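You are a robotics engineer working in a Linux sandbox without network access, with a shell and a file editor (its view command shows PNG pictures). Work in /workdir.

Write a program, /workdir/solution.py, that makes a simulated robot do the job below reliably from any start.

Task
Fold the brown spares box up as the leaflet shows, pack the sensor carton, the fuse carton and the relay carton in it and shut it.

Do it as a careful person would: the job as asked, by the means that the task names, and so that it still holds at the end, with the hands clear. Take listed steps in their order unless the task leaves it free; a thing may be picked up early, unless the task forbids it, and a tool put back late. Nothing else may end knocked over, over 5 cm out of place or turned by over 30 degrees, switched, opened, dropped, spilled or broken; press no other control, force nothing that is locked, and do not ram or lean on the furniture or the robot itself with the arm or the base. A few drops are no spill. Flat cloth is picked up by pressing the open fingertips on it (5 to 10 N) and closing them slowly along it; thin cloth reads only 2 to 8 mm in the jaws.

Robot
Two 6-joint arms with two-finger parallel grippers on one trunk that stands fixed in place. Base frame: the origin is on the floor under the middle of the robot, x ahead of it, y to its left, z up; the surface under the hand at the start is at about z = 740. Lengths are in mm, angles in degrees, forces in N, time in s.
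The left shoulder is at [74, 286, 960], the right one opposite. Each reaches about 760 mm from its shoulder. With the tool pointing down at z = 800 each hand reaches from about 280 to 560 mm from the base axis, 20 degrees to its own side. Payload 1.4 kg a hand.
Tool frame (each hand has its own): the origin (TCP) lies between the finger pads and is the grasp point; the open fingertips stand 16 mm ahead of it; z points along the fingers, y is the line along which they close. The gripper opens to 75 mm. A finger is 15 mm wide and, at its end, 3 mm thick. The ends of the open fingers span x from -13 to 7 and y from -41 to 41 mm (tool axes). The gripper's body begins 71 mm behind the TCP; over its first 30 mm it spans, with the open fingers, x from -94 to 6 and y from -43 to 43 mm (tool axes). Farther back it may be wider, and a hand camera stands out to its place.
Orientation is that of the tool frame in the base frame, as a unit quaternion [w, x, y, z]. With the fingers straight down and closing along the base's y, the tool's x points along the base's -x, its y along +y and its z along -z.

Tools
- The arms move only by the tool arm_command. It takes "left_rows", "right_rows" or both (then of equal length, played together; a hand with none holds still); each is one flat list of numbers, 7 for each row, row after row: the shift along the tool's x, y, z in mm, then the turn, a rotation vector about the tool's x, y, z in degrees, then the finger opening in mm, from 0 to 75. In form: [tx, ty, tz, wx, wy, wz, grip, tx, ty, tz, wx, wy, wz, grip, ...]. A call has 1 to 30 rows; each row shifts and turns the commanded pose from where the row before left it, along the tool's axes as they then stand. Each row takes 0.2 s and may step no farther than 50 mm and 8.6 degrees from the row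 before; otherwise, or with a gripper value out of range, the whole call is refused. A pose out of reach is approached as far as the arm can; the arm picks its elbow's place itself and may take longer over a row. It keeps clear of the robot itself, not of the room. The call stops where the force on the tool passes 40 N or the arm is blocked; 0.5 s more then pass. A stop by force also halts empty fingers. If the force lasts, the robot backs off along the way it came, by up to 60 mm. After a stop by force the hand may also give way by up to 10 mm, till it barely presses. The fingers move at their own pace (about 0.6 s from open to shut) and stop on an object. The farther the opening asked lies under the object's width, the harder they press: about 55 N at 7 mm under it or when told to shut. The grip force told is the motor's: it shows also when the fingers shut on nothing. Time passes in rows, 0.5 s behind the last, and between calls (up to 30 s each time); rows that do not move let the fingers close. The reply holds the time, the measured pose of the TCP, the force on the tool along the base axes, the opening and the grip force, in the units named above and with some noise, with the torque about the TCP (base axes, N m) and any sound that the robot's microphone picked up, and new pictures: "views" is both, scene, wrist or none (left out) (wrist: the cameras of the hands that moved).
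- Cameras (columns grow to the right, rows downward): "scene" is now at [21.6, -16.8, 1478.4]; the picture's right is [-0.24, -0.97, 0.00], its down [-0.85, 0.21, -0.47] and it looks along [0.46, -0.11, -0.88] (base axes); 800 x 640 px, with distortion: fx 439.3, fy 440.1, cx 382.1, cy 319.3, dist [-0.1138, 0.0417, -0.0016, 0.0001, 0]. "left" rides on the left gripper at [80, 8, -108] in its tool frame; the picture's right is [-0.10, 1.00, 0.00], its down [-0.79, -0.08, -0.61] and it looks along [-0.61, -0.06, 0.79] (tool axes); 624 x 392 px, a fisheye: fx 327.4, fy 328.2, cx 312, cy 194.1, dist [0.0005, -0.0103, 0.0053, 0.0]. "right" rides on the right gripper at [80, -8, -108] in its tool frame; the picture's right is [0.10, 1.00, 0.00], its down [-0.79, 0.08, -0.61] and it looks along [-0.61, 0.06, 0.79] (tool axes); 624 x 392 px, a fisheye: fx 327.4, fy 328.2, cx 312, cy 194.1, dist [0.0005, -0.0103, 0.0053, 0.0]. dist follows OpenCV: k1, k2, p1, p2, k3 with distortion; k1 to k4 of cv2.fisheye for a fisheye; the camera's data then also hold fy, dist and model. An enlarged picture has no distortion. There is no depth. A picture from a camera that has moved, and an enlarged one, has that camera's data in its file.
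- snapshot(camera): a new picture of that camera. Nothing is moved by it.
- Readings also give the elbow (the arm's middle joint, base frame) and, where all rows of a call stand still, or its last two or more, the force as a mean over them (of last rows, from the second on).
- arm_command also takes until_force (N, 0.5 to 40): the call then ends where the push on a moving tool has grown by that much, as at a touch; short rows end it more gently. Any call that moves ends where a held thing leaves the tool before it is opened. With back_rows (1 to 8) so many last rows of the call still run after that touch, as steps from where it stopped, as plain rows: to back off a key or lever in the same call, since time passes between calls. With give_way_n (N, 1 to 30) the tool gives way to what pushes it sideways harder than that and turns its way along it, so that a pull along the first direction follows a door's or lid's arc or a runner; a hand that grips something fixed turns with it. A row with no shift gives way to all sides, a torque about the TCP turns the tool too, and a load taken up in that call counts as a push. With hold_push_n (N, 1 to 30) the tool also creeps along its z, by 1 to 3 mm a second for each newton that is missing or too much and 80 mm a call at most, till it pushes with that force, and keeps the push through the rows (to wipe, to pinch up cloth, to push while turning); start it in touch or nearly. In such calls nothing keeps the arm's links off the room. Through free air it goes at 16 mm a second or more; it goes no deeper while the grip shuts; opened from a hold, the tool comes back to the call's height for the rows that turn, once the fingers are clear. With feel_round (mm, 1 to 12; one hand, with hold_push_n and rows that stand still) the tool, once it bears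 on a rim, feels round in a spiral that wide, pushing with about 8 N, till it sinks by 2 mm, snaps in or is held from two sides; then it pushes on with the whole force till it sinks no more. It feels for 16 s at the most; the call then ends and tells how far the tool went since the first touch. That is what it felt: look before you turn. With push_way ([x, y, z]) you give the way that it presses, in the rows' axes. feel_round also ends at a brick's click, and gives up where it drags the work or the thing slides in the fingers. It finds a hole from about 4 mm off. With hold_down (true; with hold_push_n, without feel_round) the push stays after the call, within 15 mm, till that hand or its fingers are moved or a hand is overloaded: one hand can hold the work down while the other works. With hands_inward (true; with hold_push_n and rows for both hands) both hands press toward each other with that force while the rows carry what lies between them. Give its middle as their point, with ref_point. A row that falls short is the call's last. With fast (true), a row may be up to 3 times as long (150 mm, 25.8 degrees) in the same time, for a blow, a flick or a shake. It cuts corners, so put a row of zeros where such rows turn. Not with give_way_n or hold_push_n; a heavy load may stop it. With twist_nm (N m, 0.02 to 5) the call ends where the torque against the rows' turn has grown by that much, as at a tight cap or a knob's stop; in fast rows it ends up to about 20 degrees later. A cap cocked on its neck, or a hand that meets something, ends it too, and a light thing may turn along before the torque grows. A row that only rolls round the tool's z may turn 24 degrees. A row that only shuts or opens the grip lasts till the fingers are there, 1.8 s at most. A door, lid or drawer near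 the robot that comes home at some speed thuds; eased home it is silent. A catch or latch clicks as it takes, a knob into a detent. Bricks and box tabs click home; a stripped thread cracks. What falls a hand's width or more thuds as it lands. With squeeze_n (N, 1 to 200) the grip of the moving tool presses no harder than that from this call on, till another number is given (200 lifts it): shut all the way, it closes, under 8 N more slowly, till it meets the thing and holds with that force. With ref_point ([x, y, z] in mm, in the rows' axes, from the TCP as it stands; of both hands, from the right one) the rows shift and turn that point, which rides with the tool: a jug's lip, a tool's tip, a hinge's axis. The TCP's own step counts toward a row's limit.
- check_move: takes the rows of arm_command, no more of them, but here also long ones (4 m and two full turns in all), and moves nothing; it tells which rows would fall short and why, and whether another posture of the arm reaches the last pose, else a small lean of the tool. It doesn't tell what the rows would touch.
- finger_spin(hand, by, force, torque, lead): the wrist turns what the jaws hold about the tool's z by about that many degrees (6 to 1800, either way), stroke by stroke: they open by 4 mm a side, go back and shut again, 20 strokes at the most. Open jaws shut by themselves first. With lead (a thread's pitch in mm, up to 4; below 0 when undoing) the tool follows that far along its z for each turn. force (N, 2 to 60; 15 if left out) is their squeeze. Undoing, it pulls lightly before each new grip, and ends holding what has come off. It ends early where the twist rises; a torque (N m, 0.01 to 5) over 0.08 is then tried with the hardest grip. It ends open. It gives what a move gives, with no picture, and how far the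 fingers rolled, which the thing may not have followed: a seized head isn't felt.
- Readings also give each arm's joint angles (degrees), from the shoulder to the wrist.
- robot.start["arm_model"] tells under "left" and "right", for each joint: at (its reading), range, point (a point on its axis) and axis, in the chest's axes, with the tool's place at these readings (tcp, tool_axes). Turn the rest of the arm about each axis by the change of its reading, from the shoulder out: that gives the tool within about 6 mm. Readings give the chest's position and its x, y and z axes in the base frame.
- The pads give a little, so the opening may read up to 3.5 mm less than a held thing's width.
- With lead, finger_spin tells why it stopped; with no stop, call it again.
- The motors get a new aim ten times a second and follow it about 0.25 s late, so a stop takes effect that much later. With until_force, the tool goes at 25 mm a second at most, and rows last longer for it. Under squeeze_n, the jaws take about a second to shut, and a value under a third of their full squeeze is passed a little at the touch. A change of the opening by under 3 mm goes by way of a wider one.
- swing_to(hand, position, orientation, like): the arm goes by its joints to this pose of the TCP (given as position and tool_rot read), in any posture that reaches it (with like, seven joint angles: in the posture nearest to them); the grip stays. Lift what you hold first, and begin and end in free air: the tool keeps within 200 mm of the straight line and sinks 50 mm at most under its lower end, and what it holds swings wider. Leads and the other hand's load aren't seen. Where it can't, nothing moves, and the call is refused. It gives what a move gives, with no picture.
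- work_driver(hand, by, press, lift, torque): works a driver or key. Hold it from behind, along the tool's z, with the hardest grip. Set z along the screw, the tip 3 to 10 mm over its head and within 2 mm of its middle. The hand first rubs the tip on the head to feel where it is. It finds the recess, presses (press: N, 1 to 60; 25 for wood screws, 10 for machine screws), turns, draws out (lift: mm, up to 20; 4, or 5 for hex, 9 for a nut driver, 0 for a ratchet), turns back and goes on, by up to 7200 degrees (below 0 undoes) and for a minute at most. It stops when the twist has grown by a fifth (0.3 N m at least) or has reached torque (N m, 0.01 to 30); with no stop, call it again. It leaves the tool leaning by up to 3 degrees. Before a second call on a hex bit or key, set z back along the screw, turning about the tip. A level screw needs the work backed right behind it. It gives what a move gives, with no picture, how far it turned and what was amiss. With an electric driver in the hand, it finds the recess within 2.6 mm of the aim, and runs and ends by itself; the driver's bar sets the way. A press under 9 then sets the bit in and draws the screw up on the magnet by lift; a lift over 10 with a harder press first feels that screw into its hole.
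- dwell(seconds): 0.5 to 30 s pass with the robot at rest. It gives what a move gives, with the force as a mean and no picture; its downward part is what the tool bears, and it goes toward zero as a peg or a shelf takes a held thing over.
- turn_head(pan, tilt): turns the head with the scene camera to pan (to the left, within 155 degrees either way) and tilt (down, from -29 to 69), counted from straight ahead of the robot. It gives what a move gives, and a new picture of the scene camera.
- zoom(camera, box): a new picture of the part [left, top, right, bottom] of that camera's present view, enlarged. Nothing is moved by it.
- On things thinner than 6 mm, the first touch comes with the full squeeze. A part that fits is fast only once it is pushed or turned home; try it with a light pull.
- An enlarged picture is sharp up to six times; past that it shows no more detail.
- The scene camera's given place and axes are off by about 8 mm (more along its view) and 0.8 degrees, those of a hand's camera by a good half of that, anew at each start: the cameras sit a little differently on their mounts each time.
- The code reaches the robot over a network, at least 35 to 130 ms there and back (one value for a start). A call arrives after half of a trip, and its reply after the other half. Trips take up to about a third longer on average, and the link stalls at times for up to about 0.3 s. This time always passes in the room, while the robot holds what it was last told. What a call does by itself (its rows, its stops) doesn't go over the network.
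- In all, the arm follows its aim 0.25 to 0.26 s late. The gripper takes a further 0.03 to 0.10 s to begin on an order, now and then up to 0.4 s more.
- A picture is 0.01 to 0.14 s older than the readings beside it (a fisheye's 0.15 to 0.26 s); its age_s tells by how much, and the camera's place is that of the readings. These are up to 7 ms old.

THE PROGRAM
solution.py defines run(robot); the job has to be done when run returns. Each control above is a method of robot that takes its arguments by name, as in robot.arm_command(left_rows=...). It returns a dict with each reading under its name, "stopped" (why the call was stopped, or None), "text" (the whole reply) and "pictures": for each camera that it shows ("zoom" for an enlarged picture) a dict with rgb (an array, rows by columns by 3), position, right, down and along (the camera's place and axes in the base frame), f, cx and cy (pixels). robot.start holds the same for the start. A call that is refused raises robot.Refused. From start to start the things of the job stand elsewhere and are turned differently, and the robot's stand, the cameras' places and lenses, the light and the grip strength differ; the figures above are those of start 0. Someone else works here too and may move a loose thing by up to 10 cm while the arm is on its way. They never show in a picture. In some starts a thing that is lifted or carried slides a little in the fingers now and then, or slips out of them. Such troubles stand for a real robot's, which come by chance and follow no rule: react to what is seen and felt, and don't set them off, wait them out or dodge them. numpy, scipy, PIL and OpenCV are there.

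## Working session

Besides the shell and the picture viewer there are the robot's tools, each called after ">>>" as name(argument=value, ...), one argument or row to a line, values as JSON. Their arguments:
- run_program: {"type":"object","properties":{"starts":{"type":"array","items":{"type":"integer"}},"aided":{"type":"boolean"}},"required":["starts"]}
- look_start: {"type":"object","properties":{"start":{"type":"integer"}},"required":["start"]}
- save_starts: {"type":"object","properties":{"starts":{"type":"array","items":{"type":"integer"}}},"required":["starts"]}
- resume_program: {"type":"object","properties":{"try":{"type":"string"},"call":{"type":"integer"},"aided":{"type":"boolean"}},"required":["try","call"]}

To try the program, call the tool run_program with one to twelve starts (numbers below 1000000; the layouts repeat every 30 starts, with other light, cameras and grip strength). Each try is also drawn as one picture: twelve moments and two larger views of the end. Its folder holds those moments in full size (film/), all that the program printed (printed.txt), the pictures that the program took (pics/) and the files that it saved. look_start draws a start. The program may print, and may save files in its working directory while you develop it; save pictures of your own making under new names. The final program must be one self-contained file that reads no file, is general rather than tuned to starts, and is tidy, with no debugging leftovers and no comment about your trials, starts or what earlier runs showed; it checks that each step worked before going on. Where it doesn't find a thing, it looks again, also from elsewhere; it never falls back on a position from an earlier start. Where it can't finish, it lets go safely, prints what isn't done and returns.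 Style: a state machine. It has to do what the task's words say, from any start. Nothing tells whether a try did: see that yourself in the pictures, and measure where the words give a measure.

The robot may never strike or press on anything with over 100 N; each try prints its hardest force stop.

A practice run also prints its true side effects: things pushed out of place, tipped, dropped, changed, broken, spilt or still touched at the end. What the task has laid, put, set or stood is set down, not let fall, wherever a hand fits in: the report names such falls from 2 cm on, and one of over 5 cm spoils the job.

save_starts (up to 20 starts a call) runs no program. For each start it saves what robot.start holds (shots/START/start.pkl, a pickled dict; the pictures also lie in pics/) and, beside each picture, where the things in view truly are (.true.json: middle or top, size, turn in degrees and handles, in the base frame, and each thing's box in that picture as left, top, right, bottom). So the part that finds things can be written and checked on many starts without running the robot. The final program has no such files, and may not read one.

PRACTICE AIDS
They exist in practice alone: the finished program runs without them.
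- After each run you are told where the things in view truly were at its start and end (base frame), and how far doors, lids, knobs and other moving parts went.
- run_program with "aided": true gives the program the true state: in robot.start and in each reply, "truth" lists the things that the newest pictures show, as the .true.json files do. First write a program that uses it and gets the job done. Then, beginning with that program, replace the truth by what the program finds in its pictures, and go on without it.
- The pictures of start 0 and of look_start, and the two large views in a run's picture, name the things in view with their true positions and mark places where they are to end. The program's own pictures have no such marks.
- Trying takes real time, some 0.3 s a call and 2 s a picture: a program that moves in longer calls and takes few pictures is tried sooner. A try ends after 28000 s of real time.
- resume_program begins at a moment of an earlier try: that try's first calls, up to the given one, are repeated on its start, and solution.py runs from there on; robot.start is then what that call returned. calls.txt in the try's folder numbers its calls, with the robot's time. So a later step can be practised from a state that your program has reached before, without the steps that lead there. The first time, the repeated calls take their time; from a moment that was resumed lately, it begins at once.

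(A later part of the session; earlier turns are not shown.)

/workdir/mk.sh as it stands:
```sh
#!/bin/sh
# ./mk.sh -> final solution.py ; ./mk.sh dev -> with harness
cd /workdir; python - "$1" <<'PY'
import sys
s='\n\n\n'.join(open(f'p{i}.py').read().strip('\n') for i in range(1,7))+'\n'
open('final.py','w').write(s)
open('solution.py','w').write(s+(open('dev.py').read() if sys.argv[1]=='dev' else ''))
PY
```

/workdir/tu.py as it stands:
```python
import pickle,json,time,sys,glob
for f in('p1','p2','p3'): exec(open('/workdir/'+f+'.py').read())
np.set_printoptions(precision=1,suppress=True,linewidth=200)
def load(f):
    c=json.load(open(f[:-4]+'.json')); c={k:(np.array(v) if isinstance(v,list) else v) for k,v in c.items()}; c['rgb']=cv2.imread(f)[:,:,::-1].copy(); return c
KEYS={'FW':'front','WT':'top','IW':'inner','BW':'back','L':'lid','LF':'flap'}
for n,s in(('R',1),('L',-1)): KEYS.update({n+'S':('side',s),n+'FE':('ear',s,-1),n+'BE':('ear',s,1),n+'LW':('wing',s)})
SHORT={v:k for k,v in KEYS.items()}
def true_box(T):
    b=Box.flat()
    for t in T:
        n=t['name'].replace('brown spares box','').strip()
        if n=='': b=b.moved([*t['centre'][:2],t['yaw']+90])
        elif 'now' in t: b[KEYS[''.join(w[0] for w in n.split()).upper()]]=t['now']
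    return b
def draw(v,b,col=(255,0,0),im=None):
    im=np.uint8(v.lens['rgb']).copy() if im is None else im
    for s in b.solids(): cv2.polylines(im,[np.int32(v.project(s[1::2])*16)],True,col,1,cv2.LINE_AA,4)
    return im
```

```bash
cd /workdir && cat p4.py && cat dry2.py
```

```text
# --------------------------------------------------------------- the scene

ROBOT_FRAME = on_table((0, 0, 0))
LOOKOUTS = ((345, 240, 200), (200, 300, 230))
SOLID_HEIGHT = 40.0


def distances(mask):
    """For each cell of the plan, how far off the nearest cell of the mask is."""
    return CELL * cv2.distanceTransform(np.uint8(mask == 0), cv2.DIST_L2, 5)


def least(layer, points):
    """The smallest value that a layer of the plan has under these points."""
    return sample(layer, cells(np.reshape(points, (-1, 3)))).min()


def carton_solid(name, place):
    return apply(on_table(place), carton_corners(name))


class Scene:
    """What is known of the table and the things on it, and the looks that tell it."""

    def __init__(self, robot, hands):
        self.robot, self.hands = robot, hands
        self.head_fix = np.eye(4)
        self.box, self.cartons = Box.flat(), {}
        self.overview = self.view = None
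        self.table = self.obstacles = self.front = None
        self.folding_spot = self.wing_spot = None

    def head_view(self, picture):
        return View(picture, self.head_fix @ camera_frame(picture))

    def hand_view(self, side):
        arm, reply = self.hands.arms[side], self.hands.reply
        return View(reply['pictures'][arm.name], arm.true_pose(reply) @ arm.mount)

    def wide_view(self):
        return self.head_view(self.robot.snapshot(camera='scene')['pictures']['scene'])

    def close_view(self, box):
        half = np.array([152, 122])
        middle = self.overview.project(apply(box.frame, (0, 50, 0)))
        middle = np.clip(middle, half, self.overview.evidence.shape[::-1] - half)
        corners = np.r_[middle - half, middle + half].astype(int).tolist()
        return self.head_view(self.robot.zoom(camera='scene', box=corners)['pictures']['zoom'])

    def stand_back(self, lookout=LOOKOUTS[0], **options):
        self.hands.both([Way(lookout, pointing(90), 75), STILL], ROBOT_FRAME, **options)

    def stand_by(self, box):
        """Bring the hands to where they hide nothing of the box, and above all of it."""
        corners = apply(np.linalg.inv(ROBOT_FRAME), np.vstack(box.solids() + self.box.moved(box.place).solids()))
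        ahead, height = np.clip(box['x'] - 20, 330, 390), max(110, corners[:, 2].max() + 40)
        self.hands.follow({side: [mirror(Way(
            (np.clip((side * corners[:, 0]).max() + 70, 130, 380), ahead, height),
            pointing(90, 25, 180)), side)] for side in SIDES}, ROBOT_FRAME)

    def survey(self, attempt):
        """Find the blank, the table, the cartons and whatever else stands there."""
        self.stand_back(LOOKOUTS[attempt % len(LOOKOUTS)])
        picture = self.robot.turn_head(pan=0, tilt=61 - 3 * attempt)['pictures']['scene']
        self.overview = self.view = self.head_view(picture)
        self.box = self.view.search_box(self.box)
        if self.view.agreement(self.box) < 0.6:
            raise Trouble('the blank is not in view')
        self.calibrate([self.robot.start])
        seen, self.table = self.view.table_top()
        self.front = PLAN[self.table & (np.abs(PLAN[..., 1]) < 50), 0].min()
        self.find_cartons(CARTONS, self.view)
        things = self.box.solids() + [carton_solid(*item) for item in self.cartons.items()]
        free = np.uint8(seen) | cv2.dilate(self.view.shadow(things), disc(9))
        free = cv2.morphologyEx(free, cv2.MORPH_CLOSE, disc(11))
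        self.obstacles = (free == 0) & (PLAN[..., 0] > np.maximum(430, 1.15 * np.abs(PLAN[..., 1])))
        self.folding_spot = self.clear_spot(408, 398, 112, [(300, 110), (215, 160), (150, 290)])
        self.wing_spot = self.clear_spot(325, 295, 35, [(310, 280)])

    def calibrate(self, replies):
        """Bring the head camera and both arms into accord over the flat blank.
        Returns how many of its pictures the less successful hand could use."""
        view, arms, to_box = self.view, self.hands.arms.values(), np.linalg.inv(self.box.frame)
        result = view.align(lambda values: to_box @ view.camera @ twist(values), HEAD_SPREAD, (5, 3))
        if not result:
            raise Trouble("the blank's outline is not clear")
        for arm in arms:
            calibrate_mount(arm, [reply['pictures'][arm.name] for reply in [self.robot.start, *replies]])
        matched = min([calibrate_arm(arm, self.box, replies) for arm in arms])
        shift = (ARM_SAG[6:] - np.mean([arm.base_error for arm in arms], 0)) * [1, 1, 0]
        for arm in arms:
            arm.base_error = arm.base_error + shift
            arm.settle(self.hands.reply)
        self.box = self.box.moved(self.box.place + shift)
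        view.camera = frame(origin=shift) @ view.camera @ twist(result[0])
        self.head_fix = view.camera @ np.linalg.inv(camera_frame(view.lens))
        return matched

    def look(self, hinges=None, expected=None):
        """Measure the box's place and the given hinges. It is either as
        expected, or as it was, or else it is searched for."""
        guesses = [expected, self.box] if expected else [self.box]
        self.stand_by(guesses[0])
        if self.measure(guesses, hinges):
            return
        self.stand_back()
        view = self.wide_view()
        if not self.measure([view.search_box(guess) for guess in guesses], hinges):
            raise Trouble('the box does not look as it should')

    def measure(self, guesses, hinges):
        self.view = self.close_view(guesses[0])
        box = max((self.view.fit_box(guess, hinges) for guess in guesses),
                  key=lambda fitted: self.view.card_score(fitted.solids()))
        if self.view.agreement(box) < 0.86:
            return False
        self.box = box
        return True

    def is_tilted(self, side):
        """Whether the blank is raised on this side, over the other side's crease."""
        view = self.close_view(self.box)
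        scores = {angle: view.card_score(self.box.changed({('side', -side): angle}).solids(
            about(-side * HALF_WIDTH * X, -side * Y, angle))) for angle in range(0, 50, 5)}
        return max(scores, key=scores.get) >= 30

    def viewpoints(self, first):
        yield first or self.wide_view()
        for lookout in LOOKOUTS:
            self.stand_back(lookout, views='wrist')
            yield self.wide_view()
            yield from map(self.hand_view, SIDES)

    def find_cartons(self, names, first=None):
        missing = set(names)
        for view in self.viewpoints(first):
            for name in sorted(missing):
                place = view.find_carton(name, self.table)
                if place is not None:
                    self.cartons[name] = place
                    missing.remove(name)
            if not missing:
                return
        raise Trouble(f'the {" and the ".join(sorted(missing))} carton cannot be found')

    def room(self, solids=()):
        """For each cell of the plan, the distance to the obstacles and these solids."""
        return distances(self.obstacles | paint(PLAN.shape[:2], map(cells, solids)))

    def clear_spot(self, wish, nearest, margin, zones):
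        """A place for the box, `wish` ahead of the robot if it can be and `margin` behind
        the table's edge, where the zones (their reach to the left and ahead) are free."""
        wish, nearest = np.maximum((wish, nearest), self.front + margin)

        def cost(spot):
            ahead, left, _ = (PLAN[self.obstacles] - spot).T
            depth = max(np.min([wide - left, far - ahead, left + 150], 0).max(initial=0)
                        for wide, far in zones)
            return 3 * depth + np.hypot(spot[0] - wish, spot[1])

        return min((np.array([x, y, 0]) for x in np.linspace(nearest, wish, 6)
                    for y in range(-80, 1, 10)), key=cost)

    def is_packed(self, name):
        """Whether the last look shows the carton lying on the floor of the box."""
        inside = paint(PLAN.shape[:2], [cells(self.box.solids()[0])])
        place = self.view.find_carton(name, inside, CARD)
        if place is None:
            return False
        corners = apply(np.linalg.inv(self.box.frame), carton_solid(name, place))
        return bool((np.abs(corners[:, :2]) < [HALF_WIDTH + 2, HALF_DEPTH - 3]).all())


# -------------------------------------------------------- moving the cartons

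SLOTS = {'sensor': -57, 'fuse': 2, 'relay': 59}
LANE, HOVER = 305.0, 40.0


def in_the_way(scene, solid):
    """Whether a carton lies in the lane that the box and the hands need, or
    too near the robot to be packed from there."""
    right = min(scene.folding_spot[1] + 25, scene.wing_spot[1] + 25, 0) - LANE
    return (solid[:, 1].max() > right and solid[:, 1].min() < LANE - 20) or solid[:, 0].mean() < 295


def parking_place(scene, name):
    """A free place on the table for a carton, beside the lane."""
    others = [carton_solid(*item) for item in scene.cartons.items() if item[0] != name]
    room, edge, fixtures = scene.room(others + scene.box.solids()), distances(~scene.table), scene.room()
    side = np.sign(scene.cartons[name][1])
    offset = next(y for y in range(300, 500, 5)
                  if not in_the_way(scene, carton_solid(name, (400, side * (y - 22), 0))))

    def cost(place):
        solid = carton_solid(name, place)
        lacks = (20 - least(edge, solid), 45 - least(room, solid), 100 - least(fixtures, solid))
        return np.maximum(lacks, 0) @ [30, 20, 5] + abs(place[0] - 360) + 2 * abs(place[1])

    return min(((x, side * (offset + y), 0) for x in range(340, 521, 10) for y in range(0, 91, 15)), key=cost)


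def choose_grasp(scene, arm, place):
    """The carton's frame and the tool's axes in it for the handiest grasp, if there is one."""
    room, options = scene.room(), []
    for yaw in (place[2], place[2] + 180):
        work = on_table((*place[:2], yaw))
        for lean in range(-25, 31, 5):
            tip, axes, *_ = carried(Way(5 * Z, pointing(90, lean)), work)
            if all(arm.nearest_joints(tip - margin * X, axes, 4) is not None for margin in (0, 2 * BODY_SLACK)):
                crowding = max(0, 30 - least(room, apply(frame(axes, tip), HAND_CORNERS)))
                outward = abs(wrap(yaw + 20 * np.sign(arm.shoulder[1])))
                askew = arm.joints_for(tip, axes) is None
                options.append((abs(lean - 10) + outward / 4 + crowding + 12 * askew, work, pointing(90, lean)))
    return min(options, key=lambda option: option[0])[1:] if options else None


def reaching(place, side):
    """Tool axes that suit a carton too far off or too near to be grasped."""
    return pointing(0, 30) if place[0] > 400 else pointing(90 * side, 14, 180)


def hover(hands, scene, name, side):
    """Bring the open hand close over a carton, guided by the hand's camera."""
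    arm, heights = hands.arms[side], (95, 75, 65)
    for _ in range(6):
        place = scene.cartons[name]
        beside = frame(origin=(max(place[0] - 35, 235), place[1], TABLE))
        work, axes = choose_grasp(scene, arm, place) or (beside, reaching(place, side))
        hands.follow({side: [Way(z * Z, axes, 75) for z in heights] + [STILL] * 3}, work, views='wrist')
        near = np.linalg.norm(PLAN[..., :2] - place[:2], axis=-1) < 170
        found = scene.hand_view(side).find_carton(name, near & scene.table)
        if found is None:
            raise Trouble(f'the {name} carton is not under the hand')
        scene.cartons[name] = found
        across, along, _ = np.abs(apply(np.linalg.inv(on_table(place)), (*found[:2], TABLE)))
        if heights[-1] == HOVER and across < 7 and along < 14 and abs(wrap(found[2] - place[2], 180)) < 10:
            return
        heights = (58, 48, HOVER)
    raise Trouble(f'the {name} carton does not keep its place')


def drag_carton(hands, scene, name, side):
    """Press a fingertip on a carton that cannot be grasped, and draw it to where it can."""
    x, y, _ = scene.cartons[name]
    start = np.array([max(x, 218), y, TABLE + CARTONS[name][2]])
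    way = (np.array([400, -330 * side, 0]) - start) * [1, 1, 0]
    way /= np.linalg.norm(way)
    start, axes = start - 4 * way, reaching(start, side)
    hands.follow({side: [Way(start + 25 * Z, axes), STILL, STILL] + press(start, axes, 6, 20)})
    hands.follow({side: [Way(start + by * way, axes, 0, 2.5 * way - 6 * Z) for by in span(0, 130, 8)]
                  + lift_off(start + 130 * way, axes, 60)})


def move_carton(hands, scene, name, goal, height):
    """Carry a carton to the place `goal`, passing just before it at this height."""
    side = LEFT if scene.cartons[name][1] > 0 else RIGHT
    arm, width = hands.arms[side], CARTONS[name][0]
    hover(hands, scene, name, side)
    grasp = choose_grasp(scene, arm, scene.cartons[name])
    if grasp is None:
        drag_carton(hands, scene, name, side)
        return
    work, axes = grasp
    tight, loose = width - 6, width + 10
    hands.follow({side: [Way(z * Z, axes, 75) for z in span(HOVER, -1, 6)] + [STILL]
                  + [Way(-Z, axes, grip) for grip in span(75, tight, 9)] + [STILL] * 2}, work)
    if hands.squeeze(side) < HOLDING:
        raise Trouble(f'the fingers missed the {name} carton')
    hands.laden = side
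    hands.follow({side: [Way(z * Z, axes, tight) for z in (15, SOLID_HEIGHT)]}, work)
    gate = np.clip(apply(np.linalg.inv(on_table(goal)), arm.way.tip), -190, 190) * X
    hands.follow({side: [Way(gate + height * Z, axes, tight), Way(height * Z, axes, tight), STILL]
                  + [Way(z * Z, axes, tight) for z in span(height, -2, 9)] + [STILL]}, on_table(goal))
    hands.laden = None
    hands.follow({side: [Way(-2 * Z, axes, loose), STILL, STILL]
                  + [Way(z * Z, axes, loose) for z in (12, 30, 90)]}, on_table(goal))


import sys,pickle,json,time
from scipy.spatial import cKDTree
from scipy.spatial.transform import Rotation as Rot
exec(open('tu.py').read()); exec(open('final.py').read())
src=open('dry.py').read(); exec(src[src.index('def cloud'):src.index('def links')])
JOINT_STIFFNESS=JOINT_STIFFNESS*1000; JOINT_FRICTION=JOINT_FRICTION*0
def links(a,P):
    q=a.inverse(P); A=turn(Z,q[0]); e=a.shoulder+A@[20,0,0]; A=A@turn(Y,q[1]); e=e+A@[0,0,264]; A=A@turn(Y,q[2]-90); w=e+A@[245,0,60]; A=A@turn(Y,q[3]); k=w+A@[74,0,0]
    return np.vstack([c+r*_u for c,r in ((k,42),(k+A@[0,0,40],42),(w,50),((w+k)/2,45),(w*.8+e*.2,42),(w*.6+e*.4,42))])
LEAN={}
_nj=Arm.aim_for
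def aim(s,way):
    r=_nj(s,way); l=np.linalg.norm(turn_vector(way.axes.T@s.forward(s.joints+s.joint_error)[0][:3,:3])); LEAN[s.name]=max(LEAN.get(s.name,0),round(l)); return r
Arm.aim_for=aim
class Fake:
    class Refused(Exception): pass
    def __init__(s,n): s.start=pickle.load(open(f'shots/{n}/start.pkl','rb')); s.st=dict(s.start,stopped=None,text='',left_gripper_force=30,right_gripper_force=30,heard='click')
    def arm_command(s,left_rows=None,right_rows=None,**k):
        rows={h:np.reshape(r,(-1,7)) for h,r in(('left',left_rows),('right',right_rows)) if r}; dm=zm=xm=om=1e9; ym=0; room=job.scene.room() if job.scene.obstacles is not None else None
        for i in range(len(next(iter(rows.values())))):
            C={}
            for a in job.hands.arms.values():
                h=a.name; p=np.array(s.st[h+'_position']); R=a.reading(s.st)[:3,:3]
                if h in rows:
                    r=rows[h][i]; assert np.linalg.norm(r[:3])<50 and np.linalg.norm(r[3:6])<8.6; p=p+R@r[:3]; R=R@turn(r[3:6]); s.st[h+'_position']=list(p); x,y,z,w=Rot.from_matrix(R).as_quat(); s.st[h+'_tool_rot']=[w,x,y,z]; s.st[h+'_grip_width']=round(r[6],1)
                if i%2: continue
                c=cloud(s.st[h+'_grip_width']); C[h]=c@R.T+p; zm=min(zm,C[h][c[:,2]<-30,2].min()-740); lo=C[h][C[h][:,2]<930]; xm=min(xm,lo[:,0].min() if len(lo) else 1e9)
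                C[h]=np.vstack([C[h],links(a,a.reading(s.st))]); ym=max(ym,C[h][:,1].max())
                if room is not None and h=='left': om=min(om,least(room,C[h]))
            if C: dm=min(dm,cKDTree(C['left']).query(C['right'])[0].min())
            s.st['t']=round(s.st['t']+.2,1)
        s.st['t']=round(s.st['t']+.6,1); f=[x.function for x in __import__('inspect').stack()[3:7] if x.function not in('play','both')][0]
        o=[f'{n} {v:.0f}' for n,v,l in(('hands',dm,25),('table',zm,8),('xmin',xm,178),('-ymax',-ym,-520)) if v<l]+[f'lean {k} {v}' for k,v in LEAN.items() if v>LMAX]; LEAN.clear()
        if o: print(f'   t{s.st["t"]:.0f}',f,*o)
        return dict(s.st)
    def dwell(s,seconds): s.st['t']+=seconds; return dict(s.st)
    def __getattr__(s,n): return lambda **k:dict(s.st)
def look(s,hinges=None,expected=None):
    s.box=expected or s.box; s.stand_by(s.box)
    for k in hinges or {}:
        if k[0]=='wing': s.box[k]=95 if job.tries['flatten',k[1]] else 66
        if k[0]=='ear' and job.tries[k]: s.box[k]=92
Scene.look=look; Scene.is_tilted=lambda s,side:True
def cal(s,r):
    for a in s.hands.arms.values(): a.joint_error,a.base_error=ARM_SAG[:6],ARM_SAG[6:]
    return 2
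Scene.calibrate=cal; Scene.find_cartons=lambda s,n,first=None:s.cartons.update({k:TRUE[k] for k in n})
class HV: find_carton=staticmethod(lambda n,r:TRUE[n])
Scene.hand_view=lambda s,side:HV; Scene.is_packed=lambda s,n:job.tries['pack',n] and abs(TRUE[n][1])<150
_mc=move_carton; _pn=drag_carton
def move_carton(h,s,n,g,z):
    o=TRUE[n]; _mc(h,s,n,g,z)
    if o is TRUE[n]: TRUE[n]=np.array(g,float)
    if z<50 or FULL: print(f' {n[0]}{o.astype(int)}>{TRUE[n][:2].astype(int)}',end='')
def drag_carton(h,s,n,side):
    _pn(h,s,n,side); d=np.array([400,-330*side])-TRUE[n][:2]; TRUE[n]=TRUE[n]+[*(d/np.linalg.norm(d)*115),0]; print(' PULL',end='')
_sb=View.search_box; View.search_box=lambda s,b:b if b['x'] else _sb(s,b)
FULL=sys.argv[1]=='full'; LMAX=int(sys.argv[2])
for n in sys.argv[3:]:
    T={t['name']:t for c in('scene','left','right') for t in json.load(open(f'shots/{n}/pics/000_{c}.true.json'))['things']}
    TRUE={k:np.array([*T[k+' carton']['centre'][:2],wrap(T[k+' carton']['yaw']+90,180)]) for k in CARTONS}
    f=Fake(n); job=Job(f); print('\n#',n,end='')
    try:
        while job.state not in (State.DONE,)+(State.CALIBRATE,)*(not FULL):
            s=job.state; job.step()
            if s is State.SURVEY: job.scene.obstacles&=PLAN[...,0]>800; job.scene.folding_spot[1]=job.scene.wing_spot[1]=0
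            if FULL and s!=job.state: print(job.state.name,f.st['t'],end='; ')
    except GiveUp: print('GIVEUP')
    print(' t',f.st['t'],end='')
```

```bash
cd /workdir && echo '{"stop":[],"tmax":1100,"watch":{},"ck":1}' > cfg.json && ./mk.sh dev && timeout 500 python dry2.py full 4 9 2>&1 | tail -40; cat ed.py l.sh lg.py
```

```text
# 9CLEAR 3.2;  r[ 311 -227  -74]>[ 360 -350] f[ 457 -315  -85]>[ 480 -350]PLACE 47.8; CALIBRATE 57.6; CREASE_SIDES 64.6; RAISE_SIDES 103.8; FOLD_EARS 157.8; CREASE_FRONT 232.2; ROLL_FRONT 254.8;    t273 roll_front hands 24
LOCK_FRONT 286.6; CREASE_BACK 295.6;    t349 crease_wall xmin 169 lean right 8
   t351 stand_by xmin 166
FOLD_WINGS 351.0; GIVEUP
 t 469.2def sub(f,*pairs):
    s=open(f).read()
    for a,b in zip(pairs[::2],pairs[1::2]):
        assert s.count(a)==1,(f,s.count(a),a)
        s=s.replace(a,b)
    open(f,'w').write(s)
def fn(f,name,new):
    """replace a def (top-level or method) by new text"""
    import re
    s=open(f).read(); m=re.search(r'^( *)def '+name+r'\(',s,re.M); ind=len(m[1])
    e=re.compile(r'\n+(?= {0,%d}\S)|\n*\Z'%ind).search(s,m.end())
    open(f,'w').write(s[:m.start()]+new.strip('\n')+s[e.start():])
#!/bin/sh
cd /workdir; python lg.py "$@" | sed -E 's/ [sfr]\[[0-9]+, [^]]*\]//g'
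import sys,re
# lg.py run_start            -> outline ; lg.py run_start from to -> calls
r,s=sys.argv[1].split('_'); L=open(f'runs/{int(r):03d}_start{s}/log.txt').read().split('\n')
def short(l): return re.sub(r"<State\.(\w+):[^>]*>",r'\1',l).replace('arm_ ','').replace("'",'').replace('<run_path>.Trouble: ','').replace('[ ','[').replace('  ',' ').replace('. ',' ').replace('.]',']').replace(' tilt0','').replace('out of reach, approached as far as the arm can','OOR').replace('the force on the tool passed its limit at','').replace('(the readings are from after the stop); the commanded pose is now the measured one','')[:230]
if len(sys.argv)==2:
    for l in L:
        if l.startswith('=='): print('\n'+short(l).split(' ',2)[2],end=' ')
        elif l.startswith(' look'): print('|',short(l)[6:].replace('True ',''),end=' ')
        elif l.startswith('!!'): print(short(l)[:90],end=' ')
else:
    a,b=map(int,sys.argv[2:4]); n=0
    for l in L:
        m=re.match(r'  \.(\d+)',l); n=int(m[1]) if m else n
        if a<=n<=b and not re.match(r'  \.\d+ (zoom|snap) t\d+\s*$',l): print(short(l))
```

```bash
cd /workdir && sed -i "s/job.tries\['flatten',k\[1\]\]/job.tries['overfold',k[1]]/; s/        if k\[0\]=='ear' and job.tries\[k\]/        if k=='flap' and job.tries['overfold flap']: s.box[k]=60\n&/" dry2.py && timeout 500 python dry2.py full 4 9 2>&1 | tail -40
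```

```text
# 9CLEAR 3.2;  r[ 311 -227  -74]>[ 360 -350] f[ 457 -315  -85]>[ 480 -350]PLACE 47.8; CALIBRATE 57.6; CREASE_SIDES 64.6; RAISE_SIDES 103.8; FOLD_EARS 157.8; CREASE_FRONT 232.2; ROLL_FRONT 254.8;    t273 roll_front hands 24
LOCK_FRONT 286.6; CREASE_BACK 295.6;    t349 crease_wall xmin 169 lean right 8
   t351 stand_by xmin 166
FOLD_WINGS 351.0; FOLD_FLAP 430.0;    t435 carry_by_side xmin 175
RAISE_BACK 481.8; PACK 504.2;  s[440 360 -23]>[385  57] f[ 480 -350    0]>[385  -2] r[ 360 -350    0]>[385 -59]SHUT 576.8; DONE 638.2;  t 638.2
```

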